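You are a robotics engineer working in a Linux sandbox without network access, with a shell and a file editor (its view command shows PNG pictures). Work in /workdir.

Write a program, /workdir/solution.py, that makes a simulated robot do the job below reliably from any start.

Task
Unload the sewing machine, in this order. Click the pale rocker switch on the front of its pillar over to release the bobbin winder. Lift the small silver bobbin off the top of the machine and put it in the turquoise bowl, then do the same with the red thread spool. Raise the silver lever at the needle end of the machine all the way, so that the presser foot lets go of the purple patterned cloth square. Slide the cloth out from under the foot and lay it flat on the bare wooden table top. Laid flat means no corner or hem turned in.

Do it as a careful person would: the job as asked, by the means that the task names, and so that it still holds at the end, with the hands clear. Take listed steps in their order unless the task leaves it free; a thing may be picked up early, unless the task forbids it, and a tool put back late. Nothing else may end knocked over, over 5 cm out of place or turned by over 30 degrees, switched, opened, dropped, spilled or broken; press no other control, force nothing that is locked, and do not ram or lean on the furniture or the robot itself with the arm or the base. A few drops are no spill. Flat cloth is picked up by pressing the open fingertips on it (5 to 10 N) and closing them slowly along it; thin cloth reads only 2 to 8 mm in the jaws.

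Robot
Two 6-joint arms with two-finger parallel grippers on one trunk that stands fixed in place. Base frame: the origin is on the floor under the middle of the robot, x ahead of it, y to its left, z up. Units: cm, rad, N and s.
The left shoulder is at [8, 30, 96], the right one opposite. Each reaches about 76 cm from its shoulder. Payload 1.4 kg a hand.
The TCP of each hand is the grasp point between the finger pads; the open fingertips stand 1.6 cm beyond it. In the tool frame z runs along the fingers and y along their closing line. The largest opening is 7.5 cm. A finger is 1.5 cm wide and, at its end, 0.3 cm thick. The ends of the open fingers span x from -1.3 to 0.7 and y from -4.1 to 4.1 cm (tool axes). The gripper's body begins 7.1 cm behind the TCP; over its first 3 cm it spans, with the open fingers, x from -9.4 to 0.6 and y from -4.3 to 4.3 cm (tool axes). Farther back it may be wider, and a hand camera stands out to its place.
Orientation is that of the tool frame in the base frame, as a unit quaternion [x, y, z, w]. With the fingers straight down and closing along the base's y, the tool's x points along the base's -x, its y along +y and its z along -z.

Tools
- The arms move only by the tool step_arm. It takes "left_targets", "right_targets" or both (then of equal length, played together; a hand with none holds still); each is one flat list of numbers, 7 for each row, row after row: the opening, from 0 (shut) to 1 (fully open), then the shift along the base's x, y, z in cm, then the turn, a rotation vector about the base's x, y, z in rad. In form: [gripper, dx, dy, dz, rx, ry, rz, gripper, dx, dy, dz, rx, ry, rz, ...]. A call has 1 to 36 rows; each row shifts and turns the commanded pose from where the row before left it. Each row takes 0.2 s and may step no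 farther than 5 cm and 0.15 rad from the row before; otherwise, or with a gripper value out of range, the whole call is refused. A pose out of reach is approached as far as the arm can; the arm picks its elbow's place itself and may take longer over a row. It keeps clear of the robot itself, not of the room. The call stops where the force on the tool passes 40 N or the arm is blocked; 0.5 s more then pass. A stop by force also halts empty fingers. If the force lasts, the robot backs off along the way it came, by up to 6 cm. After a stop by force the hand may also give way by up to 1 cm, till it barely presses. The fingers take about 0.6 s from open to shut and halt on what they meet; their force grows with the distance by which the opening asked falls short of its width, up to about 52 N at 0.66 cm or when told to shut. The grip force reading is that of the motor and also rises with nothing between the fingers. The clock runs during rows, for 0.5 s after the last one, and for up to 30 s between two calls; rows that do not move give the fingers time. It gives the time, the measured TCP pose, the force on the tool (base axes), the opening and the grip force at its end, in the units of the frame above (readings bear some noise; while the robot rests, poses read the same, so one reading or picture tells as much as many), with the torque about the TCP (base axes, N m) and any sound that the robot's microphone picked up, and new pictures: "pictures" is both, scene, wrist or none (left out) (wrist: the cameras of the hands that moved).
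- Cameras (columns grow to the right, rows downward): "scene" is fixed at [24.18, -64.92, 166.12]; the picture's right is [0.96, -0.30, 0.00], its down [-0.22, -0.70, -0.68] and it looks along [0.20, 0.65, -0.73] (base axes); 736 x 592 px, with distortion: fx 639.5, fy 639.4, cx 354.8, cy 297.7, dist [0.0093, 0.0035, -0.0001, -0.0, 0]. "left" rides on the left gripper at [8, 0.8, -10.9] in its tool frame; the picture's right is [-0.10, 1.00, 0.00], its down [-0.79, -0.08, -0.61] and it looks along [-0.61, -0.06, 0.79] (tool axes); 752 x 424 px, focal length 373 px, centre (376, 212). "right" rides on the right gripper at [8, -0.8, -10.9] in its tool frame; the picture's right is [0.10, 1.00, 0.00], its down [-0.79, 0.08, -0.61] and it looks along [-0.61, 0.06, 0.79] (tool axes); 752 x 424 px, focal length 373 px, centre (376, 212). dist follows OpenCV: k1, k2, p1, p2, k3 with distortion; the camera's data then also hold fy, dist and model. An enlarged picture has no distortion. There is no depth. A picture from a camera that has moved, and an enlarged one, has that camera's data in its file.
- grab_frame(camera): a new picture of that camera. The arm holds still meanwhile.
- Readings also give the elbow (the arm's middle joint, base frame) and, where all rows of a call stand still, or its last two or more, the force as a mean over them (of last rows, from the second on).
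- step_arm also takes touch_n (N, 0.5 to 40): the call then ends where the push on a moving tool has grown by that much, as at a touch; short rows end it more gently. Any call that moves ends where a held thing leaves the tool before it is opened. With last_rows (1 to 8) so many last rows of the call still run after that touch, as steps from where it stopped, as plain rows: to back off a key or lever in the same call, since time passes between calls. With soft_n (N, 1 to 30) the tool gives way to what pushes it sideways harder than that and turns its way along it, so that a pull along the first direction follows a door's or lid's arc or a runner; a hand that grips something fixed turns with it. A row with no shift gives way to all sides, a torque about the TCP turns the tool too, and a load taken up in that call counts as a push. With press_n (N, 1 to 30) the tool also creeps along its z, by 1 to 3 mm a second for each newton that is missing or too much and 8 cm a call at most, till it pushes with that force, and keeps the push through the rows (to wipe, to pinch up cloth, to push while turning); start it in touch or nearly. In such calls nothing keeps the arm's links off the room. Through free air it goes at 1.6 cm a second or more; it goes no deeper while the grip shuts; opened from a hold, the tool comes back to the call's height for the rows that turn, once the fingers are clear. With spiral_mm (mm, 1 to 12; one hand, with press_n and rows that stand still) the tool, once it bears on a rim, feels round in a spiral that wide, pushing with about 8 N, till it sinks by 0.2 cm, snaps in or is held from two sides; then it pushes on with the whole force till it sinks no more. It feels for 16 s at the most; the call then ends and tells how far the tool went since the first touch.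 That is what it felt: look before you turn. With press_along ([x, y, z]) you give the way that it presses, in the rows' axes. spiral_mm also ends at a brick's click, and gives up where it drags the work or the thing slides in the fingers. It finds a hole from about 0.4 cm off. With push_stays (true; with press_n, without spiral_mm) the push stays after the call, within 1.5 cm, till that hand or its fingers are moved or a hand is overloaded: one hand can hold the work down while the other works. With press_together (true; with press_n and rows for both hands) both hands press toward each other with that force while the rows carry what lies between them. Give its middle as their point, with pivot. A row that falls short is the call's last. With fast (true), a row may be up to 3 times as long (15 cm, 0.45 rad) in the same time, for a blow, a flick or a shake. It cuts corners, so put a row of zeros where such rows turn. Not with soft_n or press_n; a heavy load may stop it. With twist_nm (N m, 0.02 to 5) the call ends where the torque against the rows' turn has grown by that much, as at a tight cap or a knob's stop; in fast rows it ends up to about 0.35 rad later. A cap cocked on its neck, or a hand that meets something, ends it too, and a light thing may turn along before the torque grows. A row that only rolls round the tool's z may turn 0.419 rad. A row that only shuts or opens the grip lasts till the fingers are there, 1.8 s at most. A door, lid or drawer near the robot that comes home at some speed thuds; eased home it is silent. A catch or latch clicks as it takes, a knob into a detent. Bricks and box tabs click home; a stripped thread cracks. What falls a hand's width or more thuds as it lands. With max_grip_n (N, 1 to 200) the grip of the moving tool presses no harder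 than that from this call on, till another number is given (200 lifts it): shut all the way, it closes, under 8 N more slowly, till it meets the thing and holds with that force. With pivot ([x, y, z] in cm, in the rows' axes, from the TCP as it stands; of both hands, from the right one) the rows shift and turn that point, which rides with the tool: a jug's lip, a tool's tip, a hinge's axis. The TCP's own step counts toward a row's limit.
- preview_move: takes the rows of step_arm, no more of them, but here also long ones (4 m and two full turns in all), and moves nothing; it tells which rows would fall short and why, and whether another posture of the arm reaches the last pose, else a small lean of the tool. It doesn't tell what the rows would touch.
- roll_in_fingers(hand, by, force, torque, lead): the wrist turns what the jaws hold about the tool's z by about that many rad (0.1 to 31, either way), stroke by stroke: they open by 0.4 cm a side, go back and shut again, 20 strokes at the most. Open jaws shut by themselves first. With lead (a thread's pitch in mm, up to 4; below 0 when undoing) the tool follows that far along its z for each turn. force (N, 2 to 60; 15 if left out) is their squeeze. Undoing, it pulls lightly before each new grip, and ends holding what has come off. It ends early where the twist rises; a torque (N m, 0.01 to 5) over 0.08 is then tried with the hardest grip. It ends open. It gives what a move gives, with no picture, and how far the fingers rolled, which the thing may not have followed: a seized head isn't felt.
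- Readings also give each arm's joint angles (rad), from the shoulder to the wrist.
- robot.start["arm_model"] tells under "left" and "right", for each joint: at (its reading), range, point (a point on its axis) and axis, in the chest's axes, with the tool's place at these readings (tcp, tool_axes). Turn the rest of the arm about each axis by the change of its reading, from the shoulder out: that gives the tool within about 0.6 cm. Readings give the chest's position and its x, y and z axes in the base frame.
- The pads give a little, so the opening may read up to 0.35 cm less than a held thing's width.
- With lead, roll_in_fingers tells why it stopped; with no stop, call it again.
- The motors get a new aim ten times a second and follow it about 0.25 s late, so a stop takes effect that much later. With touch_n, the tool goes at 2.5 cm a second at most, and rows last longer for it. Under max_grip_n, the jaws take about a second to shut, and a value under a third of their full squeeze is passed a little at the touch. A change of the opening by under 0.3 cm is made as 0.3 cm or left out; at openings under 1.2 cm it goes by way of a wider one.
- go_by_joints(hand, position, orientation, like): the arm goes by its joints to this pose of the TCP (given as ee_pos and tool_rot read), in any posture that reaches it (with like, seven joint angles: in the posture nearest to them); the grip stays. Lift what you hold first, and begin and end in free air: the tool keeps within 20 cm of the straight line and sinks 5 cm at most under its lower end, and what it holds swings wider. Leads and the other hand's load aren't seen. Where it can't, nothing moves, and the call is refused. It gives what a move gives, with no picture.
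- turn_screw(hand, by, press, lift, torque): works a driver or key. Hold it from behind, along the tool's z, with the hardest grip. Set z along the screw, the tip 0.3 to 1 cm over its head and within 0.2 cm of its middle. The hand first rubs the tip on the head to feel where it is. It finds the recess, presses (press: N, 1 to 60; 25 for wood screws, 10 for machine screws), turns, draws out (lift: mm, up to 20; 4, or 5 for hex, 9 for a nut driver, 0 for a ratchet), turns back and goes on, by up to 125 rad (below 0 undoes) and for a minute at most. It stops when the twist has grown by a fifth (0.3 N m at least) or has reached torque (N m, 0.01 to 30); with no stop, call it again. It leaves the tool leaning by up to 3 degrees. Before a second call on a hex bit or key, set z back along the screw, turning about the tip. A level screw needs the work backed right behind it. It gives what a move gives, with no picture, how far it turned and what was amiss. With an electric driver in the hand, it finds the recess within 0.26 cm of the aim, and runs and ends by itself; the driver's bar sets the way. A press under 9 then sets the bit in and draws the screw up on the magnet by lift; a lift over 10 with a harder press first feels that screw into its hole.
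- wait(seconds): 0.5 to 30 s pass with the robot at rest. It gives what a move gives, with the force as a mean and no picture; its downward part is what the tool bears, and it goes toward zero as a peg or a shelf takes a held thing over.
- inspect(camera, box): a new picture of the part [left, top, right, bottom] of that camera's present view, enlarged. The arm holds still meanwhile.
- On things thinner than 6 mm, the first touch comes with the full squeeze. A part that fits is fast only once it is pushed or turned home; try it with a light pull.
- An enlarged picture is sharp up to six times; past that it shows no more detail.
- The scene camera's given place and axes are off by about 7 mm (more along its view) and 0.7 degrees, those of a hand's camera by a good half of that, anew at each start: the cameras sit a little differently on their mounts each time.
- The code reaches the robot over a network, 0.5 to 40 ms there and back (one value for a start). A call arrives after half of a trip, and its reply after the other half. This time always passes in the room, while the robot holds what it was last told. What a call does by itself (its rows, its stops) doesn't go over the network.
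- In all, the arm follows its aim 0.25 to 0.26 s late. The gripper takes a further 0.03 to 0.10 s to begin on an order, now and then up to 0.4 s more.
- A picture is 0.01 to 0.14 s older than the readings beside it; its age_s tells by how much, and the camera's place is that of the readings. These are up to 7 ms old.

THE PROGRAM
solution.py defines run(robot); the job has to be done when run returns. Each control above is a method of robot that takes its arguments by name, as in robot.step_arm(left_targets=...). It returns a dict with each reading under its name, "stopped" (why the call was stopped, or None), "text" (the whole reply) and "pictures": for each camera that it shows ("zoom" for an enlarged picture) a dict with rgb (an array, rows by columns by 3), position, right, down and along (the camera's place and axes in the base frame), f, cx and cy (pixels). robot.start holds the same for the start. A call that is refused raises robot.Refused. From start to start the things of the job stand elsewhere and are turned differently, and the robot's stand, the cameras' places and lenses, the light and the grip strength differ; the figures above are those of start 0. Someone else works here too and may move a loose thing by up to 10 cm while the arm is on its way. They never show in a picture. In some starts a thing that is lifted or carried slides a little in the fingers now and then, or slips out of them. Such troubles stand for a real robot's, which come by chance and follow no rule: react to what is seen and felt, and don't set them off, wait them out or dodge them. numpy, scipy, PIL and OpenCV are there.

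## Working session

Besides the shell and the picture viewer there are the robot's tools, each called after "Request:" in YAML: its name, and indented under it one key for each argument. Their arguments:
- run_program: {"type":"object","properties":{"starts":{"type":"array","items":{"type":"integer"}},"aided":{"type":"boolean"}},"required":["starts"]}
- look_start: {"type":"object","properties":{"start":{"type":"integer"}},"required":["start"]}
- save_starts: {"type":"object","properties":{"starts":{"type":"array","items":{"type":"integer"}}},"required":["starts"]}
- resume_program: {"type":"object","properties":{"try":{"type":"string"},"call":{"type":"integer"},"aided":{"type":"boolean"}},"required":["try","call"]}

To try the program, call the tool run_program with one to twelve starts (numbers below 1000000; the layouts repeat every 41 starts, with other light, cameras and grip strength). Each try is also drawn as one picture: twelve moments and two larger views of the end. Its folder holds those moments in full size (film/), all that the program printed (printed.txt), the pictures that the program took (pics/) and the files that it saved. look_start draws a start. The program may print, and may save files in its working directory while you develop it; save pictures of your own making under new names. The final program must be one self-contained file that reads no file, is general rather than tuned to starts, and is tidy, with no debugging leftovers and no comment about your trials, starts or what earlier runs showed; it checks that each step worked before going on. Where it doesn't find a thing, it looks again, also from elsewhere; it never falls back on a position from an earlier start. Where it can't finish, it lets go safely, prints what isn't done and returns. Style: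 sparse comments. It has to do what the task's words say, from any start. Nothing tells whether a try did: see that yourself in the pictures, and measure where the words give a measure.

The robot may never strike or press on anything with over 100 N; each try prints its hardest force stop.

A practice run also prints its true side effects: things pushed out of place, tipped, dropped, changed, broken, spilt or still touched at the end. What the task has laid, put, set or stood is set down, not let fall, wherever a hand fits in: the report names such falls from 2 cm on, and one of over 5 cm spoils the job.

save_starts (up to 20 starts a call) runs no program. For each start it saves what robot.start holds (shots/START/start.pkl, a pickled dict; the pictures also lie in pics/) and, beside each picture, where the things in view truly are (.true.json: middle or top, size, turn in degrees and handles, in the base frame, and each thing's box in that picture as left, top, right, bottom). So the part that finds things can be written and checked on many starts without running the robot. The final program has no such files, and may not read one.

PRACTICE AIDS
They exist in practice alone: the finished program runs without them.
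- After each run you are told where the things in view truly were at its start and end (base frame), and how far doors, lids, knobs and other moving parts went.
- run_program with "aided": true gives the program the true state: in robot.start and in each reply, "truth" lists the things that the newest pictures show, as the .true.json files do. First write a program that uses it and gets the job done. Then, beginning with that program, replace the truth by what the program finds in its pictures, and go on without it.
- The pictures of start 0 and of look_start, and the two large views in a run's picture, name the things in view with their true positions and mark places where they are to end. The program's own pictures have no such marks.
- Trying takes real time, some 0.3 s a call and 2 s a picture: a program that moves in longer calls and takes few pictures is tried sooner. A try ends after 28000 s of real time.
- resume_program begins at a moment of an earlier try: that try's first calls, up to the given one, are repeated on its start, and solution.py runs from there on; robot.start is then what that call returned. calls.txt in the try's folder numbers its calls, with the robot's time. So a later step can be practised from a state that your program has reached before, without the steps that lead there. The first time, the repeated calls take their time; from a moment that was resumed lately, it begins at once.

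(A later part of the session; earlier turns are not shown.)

Request:
run_program:
  starts: [1266,1267,1268,1269,1253,1260,1234,1238,1242,1231]

```text
start 1266: the program ran to its end; ended at 195 s after 137 calls; force stops 0; side effects: none; picture: runs/064_start1266/film.png
truly, at the start (base frame, cm): bobbin winder clutch middle [69.9, -15.0, 95.0], turned to 16.0 degrees (shut 0.0, open 16.0); bobbin middle [73.9, -13.1, 101.2], turned -135.0 degrees; turquoise bowl middle [61.7, -30.8, 78.5], turned -119.0 degrees; red thread spool middle [68.6, -7.8, 102.4], turned -135.0 degrees; presser foot lever middle [53.4, 9.1, 90.3], turned to 50.0 degrees (shut 0.0, open 50.0); unsewn pot holder middle [55.2, 3.2, 81.8], its own corners [[45.9, 3.6, 81.9], [54.7, -5.6, 81.8], [64.3, 2.8, 81.8], [55.5, 12.0, 81.8]], 100% lying open; mending table top [40.3, 21.9, 76.0], turned -45.0 degrees; iron heat dial middle [44.9, 35.7, 83.9], turned to 0.0 degrees (shut 0.0, open 270.0); iron middle [43.8, 36.8, 83.6], turned -45.0 degrees; presser foot middle [56.3, 5.4, 83.7], slid to 1.2 (shut 0.0, open 1.2); thread tension knob middle [52.8, 2.6, 94.5], turned to 0.0 degrees (shut 0.0, open 240.0); iron cord middle [32.4, 59.9, 80.9]; blue thread spool middle [70.7, -35.4, 78.2], turned -135.0 degrees; stitch length knob middle [69.4, -15.4, 89.0], turned to 0.0 degrees (shut 0.0, open 180.0); sewing machine middle [65.1, -4.2, 88.7], turned -45.0 degrees; thread drawer middle [69.6, -23.8, 62.8], slid to 0.0 (shut 0.0, open 32.8)
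truly, at the end (base frame, cm): bobbin winder clutch middle [69.9, -15.0, 95.1], turned to 0.0 degrees (shut 0.0, open 16.0); bobbin middle [63.3, -30.8, 77.4], turned -88.0 degrees; turquoise bowl middle [61.7, -30.8, 78.5], turned -119.0 degrees; red thread spool middle [60.6, -31.1, 79.0], turned -154.0 degrees; presser foot lever middle [52.8, 9.7, 92.0], turned to 0.0 degrees (shut 0.0, open 50.0); unsewn pot holder middle [37.5, 16.6, 76.4], its own corners [[29.7, 21.5, 76.7], [32.6, 9.4, 76.3], [45.0, 11.7, 76.3], [42.1, 23.9, 76.3]], 100% lying open; mending table top [40.3, 21.9, 76.0], turned -45.0 degrees; iron heat dial middle [44.9, 35.7, 83.9], turned to 0.0 degrees (shut 0.0, open 270.0); iron middle [43.8, 36.8, 83.6], turned -45.0 degrees; iron plug middle [34.5, 67.0, 99.0], turned -45.0 degrees; iron cord middle [32.4, 59.9, 80.9]; creased tea towel middle [1.6, 47.9, 77.5], its own corners [[-20.4, 51.4, 77.5], [3.3, 27.7, 77.5], [21.7, 43.7, 77.5], [-2.0, 67.4, 77.5]], 100% lying open; table ironing board middle [1.4, 48.1, 76.7], turned -45.0 degrees; thread tension knob middle [52.8, 2.6, 94.5], turned to 0.0 degrees (shut 0.0, open 240.0)
truly, parts that move: bobbin winder clutch turns from 0 (shut) to 16 (open) degrees: 16 at the start, -0 to 16 on the way, 0 at the end; presser foot lever turns from 0 (shut) to 50 (open) degrees: 50 at the start, -0 to 50 on the way, 0 at the end; iron heat dial turns from 0 (shut) to 270 (open) degrees: 0 at the start, 0 to 0 on the way, 0 at the end; presser foot slides from 0 (shut) to 12 (open) mm: 12 at the start, -0 to 12 on the way, 0 at the end; thread tension knob turns from 0 (shut) to 240 (open) degrees: 0 at the start, 0 to 0 on the way, 0 at the end; stitch length knob turns from 0 (shut) to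 180 (open) degrees: 0 at the start, 0 to 0 on the way, 0 at the end; thread drawer slides from 0 (shut) to 328 (open) mm: 0 at the start, 0 to 0 on the way, 0 at the end; sewing machine flywheel turns from 0 (shut) to 360 (open) degrees: -0 at the start, -0 to -0 on the way, -0 at the end

start 1267: the program ran to its end; ended at 189 s after 130 calls; force stops 0; side effects: none; picture: runs/064_start1267/film.png
truly, at the start (base frame, cm): bobbin winder clutch middle [62.8, -15.0, 95.0], turned to 16.0 degrees (shut 0.0, open 16.0); bobbin middle [66.8, -13.1, 101.2], turned -135.0 degrees; turquoise bowl middle [52.8, -28.5, 78.5], turned 50.0 degrees; red thread spool middle [61.5, -7.8, 102.4], turned -135.0 degrees; presser foot lever middle [46.3, 9.1, 90.3], turned to 50.0 degrees (shut 0.0, open 50.0); unsewn pot holder middle [48.2, 3.2, 81.8], its own corners [[38.8, 3.6, 81.9], [47.7, -5.6, 81.8], [57.2, 2.8, 81.8], [48.4, 12.0, 81.8]], 100% lying open; mending table top [33.2, 21.9, 76.0], turned -45.0 degrees; iron heat dial middle [37.8, 35.7, 83.9], turned to 0.0 degrees (shut 0.0, open 270.0); iron middle [36.8, 36.8, 83.6], turned -45.0 degrees; blue thread spool middle [63.6, -35.4, 78.2], turned -135.0 degrees; presser foot middle [49.2, 5.4, 83.7], slid to 1.2 (shut 0.0, open 1.2); iron cord middle [25.3, 59.9, 80.9]; thread tension knob middle [45.7, 2.6, 94.5], turned to 0.0 degrees (shut 0.0, open 240.0); sewing machine middle [58.0, -4.2, 88.7], turned -45.0 degrees; sewing machine flywheel middle [70.4, -16.6, 96.5], turned to -0.0 degrees (shut 0.0, open 360.0); thread drawer middle [62.5, -23.8, 62.8], slid to 0.0 (shut 0.0, open 32.8)
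truly, at the end (base frame, cm): bobbin winder clutch middle [62.8, -15.0, 95.1], turned to 0.0 degrees (shut 0.0, open 16.0); bobbin middle [54.9, -28.2, 77.4], turned -91.0 degrees; turquoise bowl middle [53.0, -28.4, 78.5], turned 53.0 degrees; red thread spool middle [53.2, -30.0, 78.4], turned -112.0 degrees; presser foot lever middle [45.8, 9.7, 92.0], turned to 0.0 degrees (shut 0.0, open 50.0); unsewn pot holder middle [31.4, 15.6, 76.5], its own corners [[22.9, 19.6, 76.9], [27.6, 8.3, 76.3], [39.7, 12.1, 76.3], [34.8, 23.0, 76.3]], 100% lying open; mending table top [33.2, 21.9, 76.0], turned -45.0 degrees; iron heat dial middle [37.8, 35.7, 83.9], turned to 0.0 degrees (shut 0.0, open 270.0); iron middle [36.8, 36.8, 83.6], turned -45.0 degrees; thread tension knob middle [45.7, 2.6, 94.5], turned to 0.0 degrees (shut 0.0, open 240.0); presser foot middle [49.2, 5.4, 84.9], slid to 0.0 (shut 0.0, open 1.2)
truly, parts that move: bobbin winder clutch turns from 0 (shut) to 16 (open) degrees: 16 at the start, -0 to 16 on the way, 0 at the end; presser foot lever turns from 0 (shut) to 50 (open) degrees: 50 at the start, -0 to 50 on the way, 0 at the end; iron heat dial turns from 0 (shut) to 270 (open) degrees: 0 at the start, 0 to 0 on the way, 0 at the end; presser foot slides from 0 (shut) to 12 (open) mm: 12 at the start, 0 to 12 on the way, 0 at the end; thread tension knob turns from 0 (shut) to 240 (open) degrees: 0 at the start, 0 to 0 on the way, 0 at the end; sewing machine flywheel turns from 0 (shut) to 360 (open) degrees: -0 at the start, -0 to -0 on the way, -0 at the end; thread drawer slides from 0 (shut) to 328 (open) mm: 0 at the start, 0 to 0 on the way, 0 at the end; sewing machine crank turns from 0 (shut) to 360 (open) degrees: -0 at the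 start, -0 to -0 on the way, -0 at the end

start 1268: the program ran to its end; ended at 191 s after 137 calls; force stops 0; side effects: none; picture: runs/064_start1268/film.png
truly, at the start (base frame, cm): bobbin winder clutch middle [69.9, -15.0, 95.0], turned to 16.0 degrees (shut 0.0, open 16.0); bobbin middle [73.9, -13.1, 101.2], turned -135.0 degrees; turquoise bowl middle [54.1, -20.6, 78.5], turned 14.0 degrees; red thread spool middle [68.6, -7.8, 102.4], turned -135.0 degrees; presser foot lever middle [53.4, 9.1, 90.3], turned to 50.0 degrees (shut 0.0, open 50.0); unsewn pot holder middle [55.2, 3.2, 81.8], its own corners [[45.9, 3.6, 81.9], [54.7, -5.6, 81.8], [64.3, 2.8, 81.8], [55.5, 12.0, 81.8]], 100% lying open; mending table top [40.3, 21.9, 76.0], turned -45.0 degrees; iron heat dial middle [44.9, 35.7, 83.9], turned to 0.0 degrees (shut 0.0, open 270.0); iron middle [43.8, 36.8, 83.6], turned -45.0 degrees; presser foot middle [56.3, 5.4, 83.7], slid to 1.2 (shut 0.0, open 1.2); thread tension knob middle [52.8, 2.6, 94.5], turned to 0.0 degrees (shut 0.0, open 240.0); iron cord middle [32.4, 59.9, 80.9]; stitch length knob middle [69.4, -15.4, 89.0], turned to 0.0 degrees (shut 0.0, open 180.0); blue thread spool middle [70.7, -35.4, 78.2], turned -135.0 degrees; sewing machine middle [65.1, -4.2, 88.7], turned -45.0 degrees; iron plug middle [34.5, 67.0, 99.0], turned -45.0 degrees
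truly, at the end (base frame, cm): bobbin winder clutch middle [69.9, -15.0, 95.1], turned to 0.0 degrees (shut 0.0, open 16.0); bobbin middle [56.3, -19.6, 77.4], turned -76.0 degrees; turquoise bowl middle [54.5, -20.2, 78.5], turned 18.0 degrees; red thread spool middle [54.9, -21.7, 78.4], turned -103.0 degrees; presser foot lever middle [52.8, 9.7, 92.0], turned to 0.0 degrees (shut 0.0, open 50.0); unsewn pot holder middle [37.7, 16.0, 76.4], its own corners [[30.2, 20.8, 76.6], [32.7, 8.7, 76.3], [45.0, 10.9, 76.3], [42.4, 23.2, 76.3]], 100% lying open; mending table top [40.3, 21.9, 76.0], turned -45.0 degrees; iron heat dial middle [44.9, 35.7, 83.9], turned to 0.0 degrees (shut 0.0, open 270.0); iron middle [43.8, 36.8, 83.6], turned -45.0 degrees; iron plug middle [34.5, 67.0, 99.0], turned -45.0 degrees; iron cord middle [32.4, 59.9, 80.9]; creased tea towel middle [1.6, 47.9, 77.5], its own corners [[-20.4, 51.4, 77.5], [3.3, 27.7, 77.5], [21.7, 43.7, 77.5], [-2.0, 67.4, 77.5]], 100% lying open; table ironing board middle [1.4, 48.1, 76.7], turned -45.0 degrees; thread tension knob middle [52.8, 2.6, 94.5], turned to 0.0 degrees (shut 0.0, open 240.0)
truly, parts that move: bobbin winder clutch turns from 0 (shut) to 16 (open) degrees: 16 at the start, 0 to 16 on the way, 0 at the end; presser foot lever turns from 0 (shut) to 50 (open) degrees: 50 at the start, -0 to 50 on the way, 0 at the end; iron heat dial turns from 0 (shut) to 270 (open) degrees: 0 at the start, 0 to 0 on the way, 0 at the end; presser foot slides from 0 (shut) to 12 (open) mm: 12 at the start, 0 to 12 on the way, 0 at the end; thread tension knob turns from 0 (shut) to 240 (open) degrees: 0 at the start, 0 to 0 on the way, 0 at the end; stitch length knob turns from 0 (shut) to 180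 (open) degrees: 0 at the start, 0 to 0 on the way, 0 at the end; sewing machine flywheel turns from 0 (shut) to 360 (open) degrees: -0 at the start, -0 to -0 on the way, 0 at the end; sewing machine crank turns from 0 (shut) to 360 (open) degrees: -0 at the start, -0 to -0 on the way, 0 at the end

start 1269: the program ran to its end; ended at 202 s after 138 calls; force stops 0; side effects: none; picture: runs/064_start1269/film.png
truly, at the start (base frame, cm): bobbin winder clutch middle [69.9, -15.0, 95.0], turned to 16.0 degrees (shut 0.0, open 16.0); bobbin middle [73.9, -13.1, 101.2], turned -135.0 degrees; turquoise bowl middle [49.4, -16.3, 78.5], turned 77.0 degrees; red thread spool middle [68.6, -7.8, 102.4], turned -135.0 degrees; presser foot lever middle [53.4, 9.1, 90.3], turned to 50.0 degrees (shut 0.0, open 50.0); unsewn pot holder middle [55.2, 3.2, 81.8], its own corners [[45.9, 3.6, 81.9], [54.7, -5.6, 81.8], [64.3, 2.8, 81.8], [55.5, 12.0, 81.8]], 100% lying open; mending table top [40.3, 21.9, 76.0], turned -45.0 degrees; iron heat dial middle [44.9, 35.7, 83.9], turned to 0.0 degrees (shut 0.0, open 270.0); iron middle [43.8, 36.8, 83.6], turned -45.0 degrees; presser foot middle [56.3, 5.4, 83.7], slid to 1.2 (shut 0.0, open 1.2); thread tension knob middle [52.8, 2.6, 94.5], turned to 0.0 degrees (shut 0.0, open 240.0); iron cord middle [32.4, 59.9, 80.9]; blue thread spool middle [70.7, -35.4, 78.2], turned -135.0 degrees; stitch length knob middle [69.4, -15.4, 89.0], turned to 0.0 degrees (shut 0.0, open 180.0); sewing machine middle [65.1, -4.2, 88.7], turned -45.0 degrees; thread drawer middle [69.6, -23.8, 62.8], slid to 0.0 (shut 0.0, open 32.8)
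truly, at the end (base frame, cm): bobbin winder clutch middle [69.9, -15.0, 95.1], turned to 0.0 degrees (shut 0.0, open 16.0); bobbin middle [51.6, -16.4, 77.4], turned -80.0 degrees; turquoise bowl middle [49.6, -16.2, 78.5], turned 75.0 degrees; red thread spool middle [49.2, -15.3, 78.0], turned 135.0 degrees; presser foot lever middle [52.8, 9.7, 92.0], turned to 0.0 degrees (shut 0.0, open 50.0); unsewn pot holder middle [37.1, 17.0, 76.4], its own corners [[29.3, 21.6, 76.6], [32.4, 9.6, 76.3], [44.8, 12.2, 76.3], [41.5, 24.5, 76.3]], 100% lying open; mending table top [40.3, 21.9, 76.0], turned -45.0 degrees; iron heat dial middle [44.9, 35.7, 83.9], turned to 0.0 degrees (shut 0.0, open 270.0); iron middle [43.8, 36.8, 83.6], turned -45.0 degrees; iron plug middle [34.5, 67.0, 99.0], turned -45.0 degrees; iron cord middle [32.4, 59.9, 80.9]; creased tea towel middle [1.6, 47.9, 77.5], its own corners [[-20.4, 51.4, 77.5], [3.3, 27.7, 77.5], [21.7, 43.7, 77.5], [-2.0, 67.4, 77.5]], 100% lying open; table ironing board middle [1.4, 48.1, 76.7], turned -45.0 degrees; thread tension knob middle [52.8, 2.6, 94.5], turned to 0.0 degrees (shut 0.0, open 240.0)
truly, parts that move: bobbin winder clutch turns from 0 (shut) to 16 (open) degrees: 16 at the start, -0 to 16 on the way, 0 at the end; presser foot lever turns from 0 (shut) to 50 (open) degrees: 50 at the start, -0 to 50 on the way, 0 at the end; iron heat dial turns from 0 (shut) to 270 (open) degrees: 0 at the start, 0 to 0 on the way, 0 at the end; presser foot slides from 0 (shut) to 12 (open) mm: 12 at the start, 0 to 12 on the way, 0 at the end; thread tension knob turns from 0 (shut) to 240 (open) degrees: 0 at the start, 0 to 0 on the way, 0 at the end; stitch length knob turns from 0 (shut) to 180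 (open) degrees: 0 at the start, 0 to 0 on the way, 0 at the end; thread drawer slides from 0 (shut) to 328 (open) mm: 0 at the start, 0 to 0 on the way, 0 at the end; sewing machine flywheel turns from 0 (shut) to 360 (open) degrees: -0 at the start, -0 to -0 on the way, 0 at the end

start 1253: the program ran to its end; ended at 186 s after 129 calls; force stops 0; side effects: none; picture: runs/064_start1253/film.png
truly, at the start (base frame, cm): bobbin winder clutch middle [58.8, -30.0, 95.0], turned to 16.0 degrees (shut 0.0, open 16.0); bobbin middle [63.0, -31.5, 101.2], turned -180.0 degrees; turquoise bowl middle [44.0, -27.6, 78.5], turned -78.0 degrees; red thread spool middle [63.0, -24.0, 102.4], turned -180.0 degrees; presser foot lever middle [64.2, -1.3, 90.3], turned to 50.0 degrees (shut 0.0, open 50.0); unsewn pot holder middle [61.4, -6.8, 81.8], its own corners [[55.0, 0.1, 81.9], [54.7, -12.7, 81.8], [67.4, -13.5, 81.8], [67.7, -0.7, 81.8]], 100% lying open; mending table top [64.0, 17.0, 76.0], turned -90.0 degrees; stitch length knob middle [58.2, -30.0, 89.0], turned to 0.0 degrees (shut 0.0, open 180.0); blue thread spool middle [45.0, -45.0, 78.2], turned -180.0 degrees; sewing machine flywheel middle [63.0, -36.5, 96.5], turned to -0.0 degrees (shut 0.0, open 360.0); sewing machine middle [63.0, -19.0, 88.7], turned -90.0 degrees; thread drawer middle [52.4, -36.0, 62.8], slid to 0.0 (shut 0.0, open 32.8); thread tension knob middle [59.2, -5.5, 94.5], turned to 0.0 degrees (shut 0.0, open 240.0); presser foot middle [63.6, -6.0, 83.7], slid to 1.2 (shut 0.0, open 1.2); creased tea towel middle [55.0, 62.7, 77.5], its own corners [[42.0, 80.8, 77.5], [42.0, 47.2, 77.5], [66.2, 45.5, 77.5], [66.3, 79.1, 77.5]], 100% lying open; table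 ironing board middle [55.0, 63.0, 76.7], turned -90.0 degrees
truly, at the end (base frame, cm): bobbin winder clutch middle [58.8, -30.0, 95.1], turned to 0.0 degrees (shut 0.0, open 16.0); bobbin middle [46.1, -27.2, 77.4], turned -87.0 degrees; turquoise bowl middle [44.2, -27.4, 78.5], turned -76.0 degrees; red thread spool middle [44.0, -27.8, 78.9], turned -131.0 degrees; presser foot lever middle [64.2, -0.5, 92.0], turned to 0.0 degrees (shut 0.0, open 50.0); unsewn pot holder middle [57.6, 13.8, 76.4], its own corners [[56.4, 22.6, 76.7], [48.9, 12.8, 76.3], [58.4, 4.9, 76.3], [66.2, 14.8, 76.3]], 100% lying open; mending table top [64.0, 17.0, 76.0], turned -90.0 degrees; blue thread spool middle [45.0, -45.0, 78.2], turned -180.0 degrees; sewing machine crank middle [63.0, -43.0, 91.2], turned to 0.0 degrees (shut 0.0, open 360.0); sewing machine flywheel middle [63.0, -36.5, 96.5], turned to 0.0 degrees (shut 0.0, open 360.0); stitch length knob middle [58.2, -30.0, 89.0], turned to 0.0 degrees (shut 0.0, open 180.0)
truly, parts that move: bobbin winder clutch turns from 0 (shut) to 16 (open) degrees: 16 at the start, -0 to 16 on the way, 0 at the end; presser foot lever turns from 0 (shut) to 50 (open) degrees: 50 at the start, -0 to 50 on the way, 0 at the end; stitch length knob turns from 0 (shut) to 180 (open) degrees: 0 at the start, 0 to 0 on the way, 0 at the end; sewing machine flywheel turns from 0 (shut) to 360 (open) degrees: -0 at the start, -0 to -0 on the way, 0 at the end; thread drawer slides from 0 (shut) to 328 (open) mm: 0 at the start, 0 to 0 on the way, 0 at the end; thread tension knob turns from 0 (shut) to 240 (open) degrees: 0 at the start, 0 to 0 on the way, 0 at the end; presser foot slides from 0 (shut) to 12 (open) mm: 12 at the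 start, 0 to 12 on the way, 0 at the end; button drawer slides from 0 (shut) to 328 (open) mm: 0 at the start, 0 to 0 on the way, 0 at the end

start 1260: the program ran to its end; ended at 187 s after 123 calls; force stops 0; side effects: none; picture: runs/064_start1260/film.png
truly, at the start (base frame, cm): bobbin winder clutch middle [48.8, -50.0, 95.0], turned to 16.0 degrees (shut 0.0, open 16.0); bobbin middle [53.0, -51.5, 101.2], turned -180.0 degrees; turquoise bowl middle [32.2, -49.4, 78.5], turned -97.0 degrees; red thread spool middle [53.0, -44.0, 102.4], turned -180.0 degrees; presser foot lever middle [54.2, -21.3, 90.3], turned to 50.0 degrees (shut 0.0, open 50.0); unsewn pot holder middle [51.4, -26.8, 81.8], its own corners [[45.0, -19.9, 81.9], [44.7, -32.7, 81.8], [57.4, -33.5, 81.8], [57.7, -20.7, 81.8]], 100% lying open; mending table top [54.0, -3.0, 76.0], turned -90.0 degrees; creased tea towel middle [45.0, 42.7, 77.5], its own corners [[32.0, 60.8, 77.5], [32.0, 27.2, 77.5], [56.2, 25.5, 77.5], [56.3, 59.1, 77.5]], 100% lying open; table ironing board middle [45.0, 43.0, 76.7], turned -90.0 degrees; blue thread spool middle [35.0, -65.0, 78.2], turned -180.0 degrees; stitch length knob middle [48.2, -50.0, 89.0], turned to 0.0 degrees (shut 0.0, open 180.0); sewing machine crank middle [53.0, -63.0, 91.2], turned to -0.0 degrees (shut 0.0, open 360.0); thread drawer middle [42.4, -56.0, 62.8], slid to 0.0 (shut 0.0, open 32.8); iron cord middle [75.2, 29.4, 80.9]; sewing machine flywheel middle [53.0, -56.5, 96.5], turned to -0.0 degrees (shut 0.0, open 360.0); iron heat dial middle [67.0, 3.5, 83.9], turned to 0.0 degrees (shut 0.0, open 270.0)
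truly, at the end (base frame, cm): bobbin winder clutch middle [48.8, -50.0, 95.1], turned to 0.0 degrees (shut 0.0, open 16.0); bobbin middle [33.9, -50.8, 77.4], turned -126.0 degrees; turquoise bowl middle [32.4, -49.7, 78.5], turned -98.0 degrees; red thread spool middle [32.0, -49.5, 78.8], turned -174.0 degrees; presser foot lever middle [54.2, -20.5, 92.0], turned to 0.0 degrees (shut 0.0, open 50.0); unsewn pot holder middle [47.9, -5.8, 76.4], its own corners [[46.4, 3.0, 76.9], [39.3, -7.0, 76.3], [49.1, -14.6, 76.3], [56.5, -4.3, 76.3]], 100% lying open; mending table top [54.0, -3.0, 76.0], turned -90.0 degrees; stitch length knob middle [48.2, -50.0, 89.0], turned to 0.0 degrees (shut 0.0, open 180.0); sewing machine flywheel middle [53.0, -56.5, 96.5], turned to -0.0 degrees (shut 0.0, open 360.0); blue thread spool middle [35.0, -65.0, 78.2], turned -180.0 degrees; creased tea towel middle [45.0, 42.7, 77.5], its own corners [[32.0, 60.8, 77.5], [32.0, 27.2, 77.5], [56.2, 25.5, 77.5], [56.3, 59.1, 77.5]], 100% lying open; sewing machine crank middle [53.0, -63.0, 91.2], turned to -0.0 degrees (shut 0.0, open 360.0); table ironing board middle [45.0, 43.0, 76.7], turned -90.0 degrees; thread tension knob middle [49.2, -25.5, 94.5], turned to 0.0 degrees (shut 0.0, open 240.0); sewing machine middle [53.0, -39.0, 88.7], turned -90.0 degrees
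truly, parts that move: bobbin winder clutch turns from 0 (shut) to 16 (open) degrees: 16 at the start, -0 to 16 on the way, 0 at the end; presser foot lever turns from 0 (shut) to 50 (open) degrees: 50 at the start, -0 to 50 on the way, 0 at the end; stitch length knob turns from 0 (shut) to 180 (open) degrees: 0 at the start, 0 to 0 on the way, 0 at the end; sewing machine crank turns from 0 (shut) to 360 (open) degrees: -0 at the start, -0 to -0 on the way, -0 at the end; thread drawer slides from 0 (shut) to 328 (open) mm: 0 at the start, 0 to 0 on the way, 0 at the end; sewing machine flywheel turns from 0 (shut) to 360 (open) degrees: -0 at the start, -0 to -0 on the way, -0 at the end; iron heat dial turns from 0 (shut) to 270 (open) degrees: 0 at the start, 0 to 0 on the way, 0 at the end; thread tension knob turns from 0 (shut) to 240 (open) degrees: 0 at the start, 0 to 0 on the way, 0 at the end

start 1234: the program ran to its end; ended at 189 s after 132 calls; force stops 0; side effects: none; picture: runs/064_start1234/film.png
truly, at the start (base frame, cm): bobbin winder clutch middle [62.8, -15.0, 95.0], turned to 16.0 degrees (shut 0.0, open 16.0); bobbin middle [66.8, -13.1, 101.2], turned -135.0 degrees; turquoise bowl middle [49.3, -24.8, 78.5], turned -119.0 degrees; red thread spool middle [61.5, -7.8, 102.4], turned -135.0 degrees; presser foot lever middle [46.3, 9.1, 90.3], turned to 50.0 degrees (shut 0.0, open 50.0); unsewn pot holder middle [48.2, 3.2, 81.8], its own corners [[38.8, 3.6, 81.9], [47.7, -5.6, 81.8], [57.2, 2.8, 81.8], [48.4, 12.0, 81.8]], 100% lying open; mending table top [33.2, 21.9, 76.0], turned -45.0 degrees; iron heat dial middle [37.8, 35.7, 83.9], turned to 0.0 degrees (shut 0.0, open 270.0); iron middle [36.8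, 36.8, 83.6], turned -45.0 degrees; blue thread spool middle [63.6, -35.4, 78.2], turned -135.0 degrees; stitch length knob middle [62.4, -15.4, 89.0], turned to 0.0 degrees (shut 0.0, open 180.0); iron cord middle [25.3, 59.9, 80.9]; presser foot middle [49.2, 5.4, 83.7], slid to 1.2 (shut 0.0, open 1.2); thread tension knob middle [45.7, 2.6, 94.5], turned to 0.0 degrees (shut 0.0, open 240.0); sewing machine middle [58.0, -4.2, 88.7], turned -45.0 degrees; sewing machine flywheel middle [70.4, -16.6, 96.5], turned to -0.0 degrees (shut 0.0, open 360.0)
truly, at the end (base frame, cm): bobbin winder clutch middle [62.8, -15.0, 95.1], turned to 0.0 degrees (shut 0.0, open 16.0); bobbin middle [50.4, -23.1, 77.4], turned -90.0 degrees; turquoise bowl middle [49.5, -24.8, 78.5], turned -122.0 degrees; red thread spool middle [49.6, -25.4, 77.9], turned -90.0 degrees; presser foot lever middle [45.8, 9.7, 92.0], turned to 0.0 degrees (shut 0.0, open 50.0); unsewn pot holder middle [31.2, 15.5, 76.4], its own corners [[23.6, 21.0, 76.8], [26.0, 8.5, 76.3], [38.5, 10.2, 76.3], [36.0, 22.6, 76.3]], 100% lying open; mending table top [33.2, 21.9, 76.0], turned -45.0 degrees; iron heat dial middle [37.8, 35.7, 83.9], turned to 0.0 degrees (shut 0.0, open 270.0); iron middle [36.8, 36.8, 83.6], turned -45.0 degrees; thread tension knob middle [45.7, 2.6, 94.5], turned to 0.0 degrees (shut 0.0, open 240.0); presser foot middle [49.2, 5.4, 84.9], slid to 0.0 (shut 0.0, open 1.2)
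truly, parts that move: bobbin winder clutch turns from 0 (shut) to 16 (open) degrees: 16 at the start, -0 to 16 on the way, 0 at the end; presser foot lever turns from 0 (shut) to 50 (open) degrees: 50 at the start, -0 to 50 on the way, 0 at the end; iron heat dial turns from 0 (shut) to 270 (open) degrees: 0 at the start, 0 to 0 on the way, 0 at the end; stitch length knob turns from 0 (shut) to 180 (open) degrees: 0 at the start, 0 to 0 on the way, 0 at the end; presser foot slides from 0 (shut) to 12 (open) mm: 12 at the start, -0 to 12 on the way, 0 at the end; thread tension knob turns from 0 (shut) to 240 (open) degrees: 0 at the start, 0 to 0 on the way, 0 at the end; sewing machine flywheel turns from 0 (shut) to 360 (open) degrees: -0 at the start, -0 to -0 on the way, 0 at the end; thread drawer slides from 0 (shut) to 328 (open) mm: 0 at the start, 0 to 0 on the way, 0 at the end

start 1238: the program ran to its end; ended at 180 s after 137 calls; force stops 0; side effects: none; picture: runs/064_start1238/film.png
truly, at the start (base frame, cm): bobbin winder clutch middle [62.8, -7.9, 95.0], turned to 16.0 degrees (shut 0.0, open 16.0); bobbin middle [66.8, -6.0, 101.2], turned -135.0 degrees; turquoise bowl middle [51.1, -19.8, 78.5], turned 33.0 degrees; red thread spool middle [61.5, -0.7, 102.4], turned -135.0 degrees; presser foot lever middle [46.3, 16.2, 90.3], turned to 50.0 degrees (shut 0.0, open 50.0); unsewn pot holder middle [48.2, 10.3, 81.8], its own corners [[38.8, 10.7, 81.9], [47.7, 1.4, 81.8], [57.2, 9.9, 81.8], [48.4, 19.1, 81.8]], 100% lying open; mending table top [33.2, 29.0, 76.0], turned -45.0 degrees; iron heat dial middle [37.8, 42.8, 83.9], turned to 0.0 degrees (shut 0.0, open 270.0); iron middle [36.8, 43.8, 83.6],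 turned -45.0 degrees; presser foot middle [49.2, 12.5, 83.7], slid to 1.2 (shut 0.0, open 1.2); thread tension knob middle [45.7, 9.7, 94.5], turned to 0.0 degrees (shut 0.0, open 240.0); blue thread spool middle [63.6, -28.3, 78.2], turned -135.0 degrees; stitch length knob middle [62.4, -8.3, 89.0], turned to 0.0 degrees (shut 0.0, open 180.0); sewing machine middle [58.0, 2.8, 88.7], turned -45.0 degrees; thread drawer middle [62.5, -16.7, 62.8], slid to 0.0 (shut 0.0, open 32.8); sewing machine flywheel middle [70.4, -9.5, 96.5], turned to -0.0 degrees (shut 0.0, open 360.0)
truly, at the end (base frame, cm): bobbin winder clutch middle [62.8, -7.9, 95.1], turned to 0.0 degrees (shut 0.0, open 16.0); turquoise bowl middle [51.4, -19.7, 78.5], turned 32.0 degrees; red thread spool middle [51.1, -20.0, 78.9], turned -122.0 degrees; presser foot lever middle [45.8, 16.8, 92.0], turned to 0.0 degrees (shut 0.0, open 50.0); unsewn pot holder middle [31.2, 22.5, 76.4], its own corners [[23.9, 28.4, 76.6], [25.7, 15.9, 76.3], [38.3, 16.8, 76.3], [36.3, 29.3, 76.3]], 100% lying open; mending table top [33.2, 29.0, 76.0], turned -45.0 degrees; iron heat dial middle [37.8, 42.8, 83.9], turned to 0.0 degrees (shut 0.0, open 270.0); iron middle [36.8, 43.8, 83.6], turned -45.0 degrees; thread tension knob middle [45.7, 9.7, 94.5], turned to 0.0 degrees (shut 0.0, open 240.0); presser foot middle [49.2, 12.5, 84.9], slid to 0.0 (shut 0.0, open 1.2); sewing machine middle [58.0, 2.8, 88.7], turned -45.0 degrees; iron cord middle [25.3, 66.9, 80.9]; creased tea towel middle [-5.4, 54.9, 77.5], its own corners [[-27.4, 58.5, 77.5], [-3.7, 34.8, 77.5], [14.7, 50.7, 77.5], [-9.1, 74.5, 77.5]], 100% lying open; table ironing board middle [-5.7, 55.2, 76.7], turned -45.0 degrees
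truly, parts that move: bobbin winder clutch turns from 0 (shut) to 16 (open) degrees: 16 at the start, 0 to 16 on the way, 0 at the end; presser foot lever turns from 0 (shut) to 50 (open) degrees: 50 at the start, -0 to 50 on the way, 0 at the end; iron heat dial turns from 0 (shut) to 270 (open) degrees: 0 at the start, 0 to 0 on the way, 0 at the end; presser foot slides from 0 (shut) to 12 (open) mm: 12 at the start, 0 to 12 on the way, 0 at the end; thread tension knob turns from 0 (shut) to 240 (open) degrees: 0 at the start, 0 to 0 on the way, 0 at the end; stitch length knob turns from 0 (shut) to 180 (open) degrees: 0 at the start, 0 to 0 on the way, 0 at the end; thread drawer slides from 0 (shut) to 328 (open) mm: 0 at the start, 0 to 0 on the way, 0 at the end; sewing machine flywheel turns from 0 (shut) to 360 (open) degrees: -0 at the start, -0 to -0 on the way, -0 at the end
Could not lay the cloth on the table: the cloth is not to be seen.
Not done: lay the cloth on the table.

start 1242: the program ran to its end; ended at 192 s after 124 calls; force stops 0; side effects: none; picture: runs/064_start1242/film.png
truly, at the start (base frame, cm): bobbin winder clutch middle [69.9, -15.0, 95.0], turned to 16.0 degrees (shut 0.0, open 16.0); bobbin middle [73.9, -13.1, 101.2], turned -135.0 degrees; turquoise bowl middle [55.4, -24.0, 78.5], turned -30.0 degrees; red thread spool middle [68.6, -7.8, 102.4], turned -135.0 degrees; presser foot lever middle [53.4, 9.1, 90.3], turned to 50.0 degrees (shut 0.0, open 50.0); unsewn pot holder middle [55.2, 3.2, 81.8], its own corners [[45.9, 3.6, 81.9], [54.7, -5.6, 81.8], [64.3, 2.8, 81.8], [55.5, 12.0, 81.8]], 100% lying open; mending table top [40.3, 21.9, 76.0], turned -45.0 degrees; iron heat dial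 middle [44.9, 35.7, 83.9], turned to 0.0 degrees (shut 0.0, open 270.0); iron middle [43.8, 36.8, 83.6], turned -45.0 degrees; presser foot middle [56.3, 5.4, 83.7], slid to 1.2 (shut 0.0, open 1.2); thread tension knob middle [52.8, 2.6, 94.5], turned to 0.0 degrees (shut 0.0, open 240.0); iron cord middle [32.4, 59.9, 80.9]; blue thread spool middle [70.7, -35.4, 78.2], turned -135.0 degrees; stitch length knob middle [69.4, -15.4, 89.0], turned to 0.0 degrees (shut 0.0, open 180.0); sewing machine middle [65.1, -4.2, 88.7], turned -45.0 degrees; iron plug middle [34.5, 67.0, 99.0], turned -45.0 degrees
truly, at the end (base frame, cm): bobbin winder clutch middle [69.9, -15.0, 95.1], turned to 0.0 degrees (shut 0.0, open 16.0); bobbin middle [57.4, -23.8, 77.4], turned -82.0 degrees; turquoise bowl middle [55.5, -23.9, 78.5], turned -29.0 degrees; red thread spool middle [55.5, -24.4, 78.9], turned -136.0 degrees; presser foot lever middle [52.8, 9.7, 92.0], turned to 0.0 degrees (shut 0.0, open 50.0); unsewn pot holder middle [36.9, 16.9, 76.4], its own corners [[29.4, 21.9, 76.6], [31.9, 9.7, 76.3], [44.2, 11.7, 76.3], [41.7, 24.1, 76.3]], 100% lying open; mending table top [40.3, 21.9, 76.0], turned -45.0 degrees; iron heat dial middle [44.9, 35.7, 83.9], turned to 0.0 degrees (shut 0.0, open 270.0); iron middle [43.8, 36.8, 83.6], turned -45.0 degrees; iron plug middle [34.5, 67.0, 99.0], turned -45.0 degrees; iron cord middle [32.4, 59.9, 80.9]; creased tea towel middle [1.6, 47.9, 77.5], its own corners [[-20.4, 51.4, 77.5], [3.3, 27.7, 77.5], [21.7, 43.7, 77.5], [-2.0, 67.4, 77.5]], 100% lying open; table ironing board middle [1.4, 48.1, 76.7], turned -45.0 degrees; thread tension knob middle [52.8, 2.6, 94.5], turned to 0.0 degrees (shut 0.0, open 240.0)
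truly, parts that move: bobbin winder clutch turns from 0 (shut) to 16 (open) degrees: 16 at the start, -0 to 16 on the way, 0 at the end; presser foot lever turns from 0 (shut) to 50 (open) degrees: 50 at the start, -0 to 50 on the way, 0 at the end; iron heat dial turns from 0 (shut) to 270 (open) degrees: 0 at the start, 0 to 0 on the way, 0 at the end; presser foot slides from 0 (shut) to 12 (open) mm: 12 at the start, 0 to 12 on the way, 0 at the end; thread tension knob turns from 0 (shut) to 240 (open) degrees: 0 at the start, 0 to 0 on the way, 0 at the end; stitch length knob turns from 0 (shut) to 180 (open) degrees: 0 at the start, 0 to 0 on the way, 0 at the end; sewing machine flywheel turns from 0 (shut) to 360 (open) degrees: -0 at the start, -0 to -0 on the way, 0 at the end; sewing machine crank turns from 0 (shut) to 360 (open) degrees: -0 at the start, -0 to -0 on the way, 0 at the end

start 1231: the program ran to its end; ended at 202 s after 141 calls; force stops 0; side effects: none; picture: runs/064_start1231/film.png
truly, at the start (base frame, cm): bobbin winder clutch middle [76.9, -22.1, 95.0], turned to 16.0 degrees (shut 0.0, open 16.0); bobbin middle [81.0, -20.2, 101.2], turned -135.0 degrees; turquoise bowl middle [62.4, -30.5, 78.5], turned 69.0 degrees; red thread spool middle [75.7, -14.8, 102.4], turned -135.0 degrees; presser foot lever middle [60.4, 2.1, 90.3], turned to 50.0 degrees (shut 0.0, open 50.0); unsewn pot holder middle [62.3, -3.8, 81.8], its own corners [[52.9, -3.5, 81.9], [61.8, -12.7, 81.8], [71.4, -4.3, 81.8], [62.5, 5.0, 81.8]], 100% lying open; mending table top [47.4, 14.8, 76.0], turned -45.0 degrees; iron heat dial middle [52.0, 28.6, 83.9], turned to 0.0 degrees (shut 0.0, open 270.0); iron middle [50.9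, 29.7, 83.6], turned -45.0 degrees; iron cord middle [39.4, 52.8, 80.9]; thread tension knob middle [59.9, -4.5, 94.5], turned to 0.0 degrees (shut 0.0, open 240.0); creased tea towel middle [8.7, 40.8, 77.5], its own corners [[-13.3, 44.4, 77.5], [10.4, 20.7, 77.5], [28.8, 36.6, 77.5], [5.0, 60.4, 77.5]], 100% lying open; table ironing board middle [8.5, 41.0, 76.7], turned -45.0 degrees; presser foot middle [63.4, -1.7, 83.7], slid to 1.2 (shut 0.0, open 1.2); stitch length knob middle [76.5, -22.5, 89.0], turned to 0.0 degrees (shut 0.0, open 180.0); sewing machine middle [72.1, -11.3, 88.7], turned -45.0 degrees
truly, at the end (base frame, cm): bobbin winder clutch middle [76.9, -22.1, 95.1], turned to 0.0 degrees (shut 0.0, open 16.0); bobbin middle [64.1, -30.2, 77.4], turned -88.0 degrees; turquoise bowl middle [62.4, -30.5, 78.5], turned 69.0 degrees; red thread spool middle [61.6, -30.5, 78.8], turned -136.0 degrees; presser foot lever middle [59.9, 2.6, 92.0], turned to 0.0 degrees (shut 0.0, open 50.0); unsewn pot holder middle [44.8, 9.2, 76.4], its own corners [[37.4, 14.0, 76.9], [39.8, 2.0, 76.3], [52.2, 4.2, 76.3], [49.6, 16.5, 76.3]], 100% lying open; mending table top [47.4, 14.8, 76.0], turned -45.0 degrees; iron plug middle [41.6, 60.0, 99.0], turned -45.0 degrees; iron heat dial middle [52.0, 28.6, 83.9], turned to 0.0 degrees (shut 0.0, open 270.0); iron cord middle [39.4, 52.8, 80.9]; creased tea towel middle [8.7, 40.8, 77.5], its own corners [[-13.3, 44.4, 77.5], [10.4, 20.7, 77.5], [28.8, 36.6, 77.5], [5.0, 60.4, 77.5]], 100% lying open; table ironing board middle [8.5, 41.0, 76.7], turned -45.0 degrees; iron middle [50.9, 29.7, 83.6], turned -45.0 degrees
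truly, parts that move: bobbin winder clutch turns from 0 (shut) to 16 (open) degrees: 16 at the start, -0 to 16 on the way, 0 at the end; presser foot lever turns from 0 (shut) to 50 (open) degrees: 50 at the start, -0 to 50 on the way, 0 at the end; iron heat dial turns from 0 (shut) to 270 (open) degrees: 0 at the start, 0 to 0 on the way, 0 at the end; thread tension knob turns from 0 (shut) to 240 (open) degrees: 0 at the start, 0 to 0 on the way, 0 at the end; presser foot slides from 0 (shut) to 12 (open) mm: 12 at the start, 0 to 12 on the way, 0 at the end; stitch length knob turns from 0 (shut) to 180 (open) degrees: 0 at the start, 0 to 0 on the way, 0 at the end; sewing machine flywheel turns from 0 (shut) to 360 (open) degrees: -0 at the start, -0 to -0 on the way, 0 at the end; sewing machine crank turns from 0 (shut) to 360 (open) degrees: -0 at the start, -0 to -0 on the way, 0 at the end
```

```bash
cd /workdir && md5sum solution.py && ls runs/064_start1238 runs/064_start1238/pics | tail -80 && cat runs/064_start1238/printed.txt && tail -30 runs/064_start1238/calls.txt
```

```text
a986b410a56c6aef8607366da7a71bd7  solution.py
015_right.json
015_right.png
018_right.json
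018_right.png
020_right.json
020_right.png
023_right.json
023_right.png
025_right.json
025_right.png
030_right.json
030_right.png
037_right.json
037_right.png
040_right.json
040_right.png
043_right.json
043_right.png
045_right.json
045_right.png
053_right.json
053_right.png
056_right.json
056_right.png
058_right.json
058_right.png
061_right.json
061_right.png
064_right.json
064_right.png
067_right.json
067_right.png
071_right.json
071_right.png
073_right.json
073_right.png
081_right.json
081_right.png
083_right.json
083_right.png
085_right.json
085_right.png
089_right.json
089_right.png
093_right.json
093_right.png
095_right.json
095_right.png
098_right.json
098_right.png
101_right.json
101_right.png
114_right.json
114_right.png
119_left.json
119_left.png
121_left.json
121_left.png
125_left.json
125_left.png
127_left.json
127_left.png
129_left.json
129_left.png
131_left.json
131_left.png
134_left.json
134_left.png
152_left.json
152_left.png
154_left.json
154_left.png
156_left.json
156_left.png
158_left.json
158_left.png
160_left.json
160_left.png
162_left.json
162_left.png
Could not lay the cloth on the table: the cloth is not to be seen.
Not done: lay the cloth on the table.
108 141.5 s grab_frame
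109 144.6 s step_arm
110 144.6 s grab_frame
111 146.0 s step_arm
112 146.0 s grab_frame
113 147.2 s step_arm
114 148.9 s step_arm
115 154.3 s step_arm
116 156.0 s step_arm
117 158.5 s step_arm
118 160.7 s step_arm
119 162.6 s step_arm
120 164.7 s step_arm
121 166.4 s step_arm
122 169.9 s step_arm
123 171.6 s step_arm
124 172.7 s step_arm
125 174.1 s step_arm
126 175.5 s step_arm
127 175.5 s grab_frame
128 176.4 s step_arm
129 176.4 s grab_frame
130 177.3 s step_arm
131 177.3 s grab_frame
132 178.2 s step_arm
133 178.2 s grab_frame
134 179.2 s step_arm
135 179.2 s grab_frame
136 180.1 s step_arm
137 180.1 s grab_frame
```

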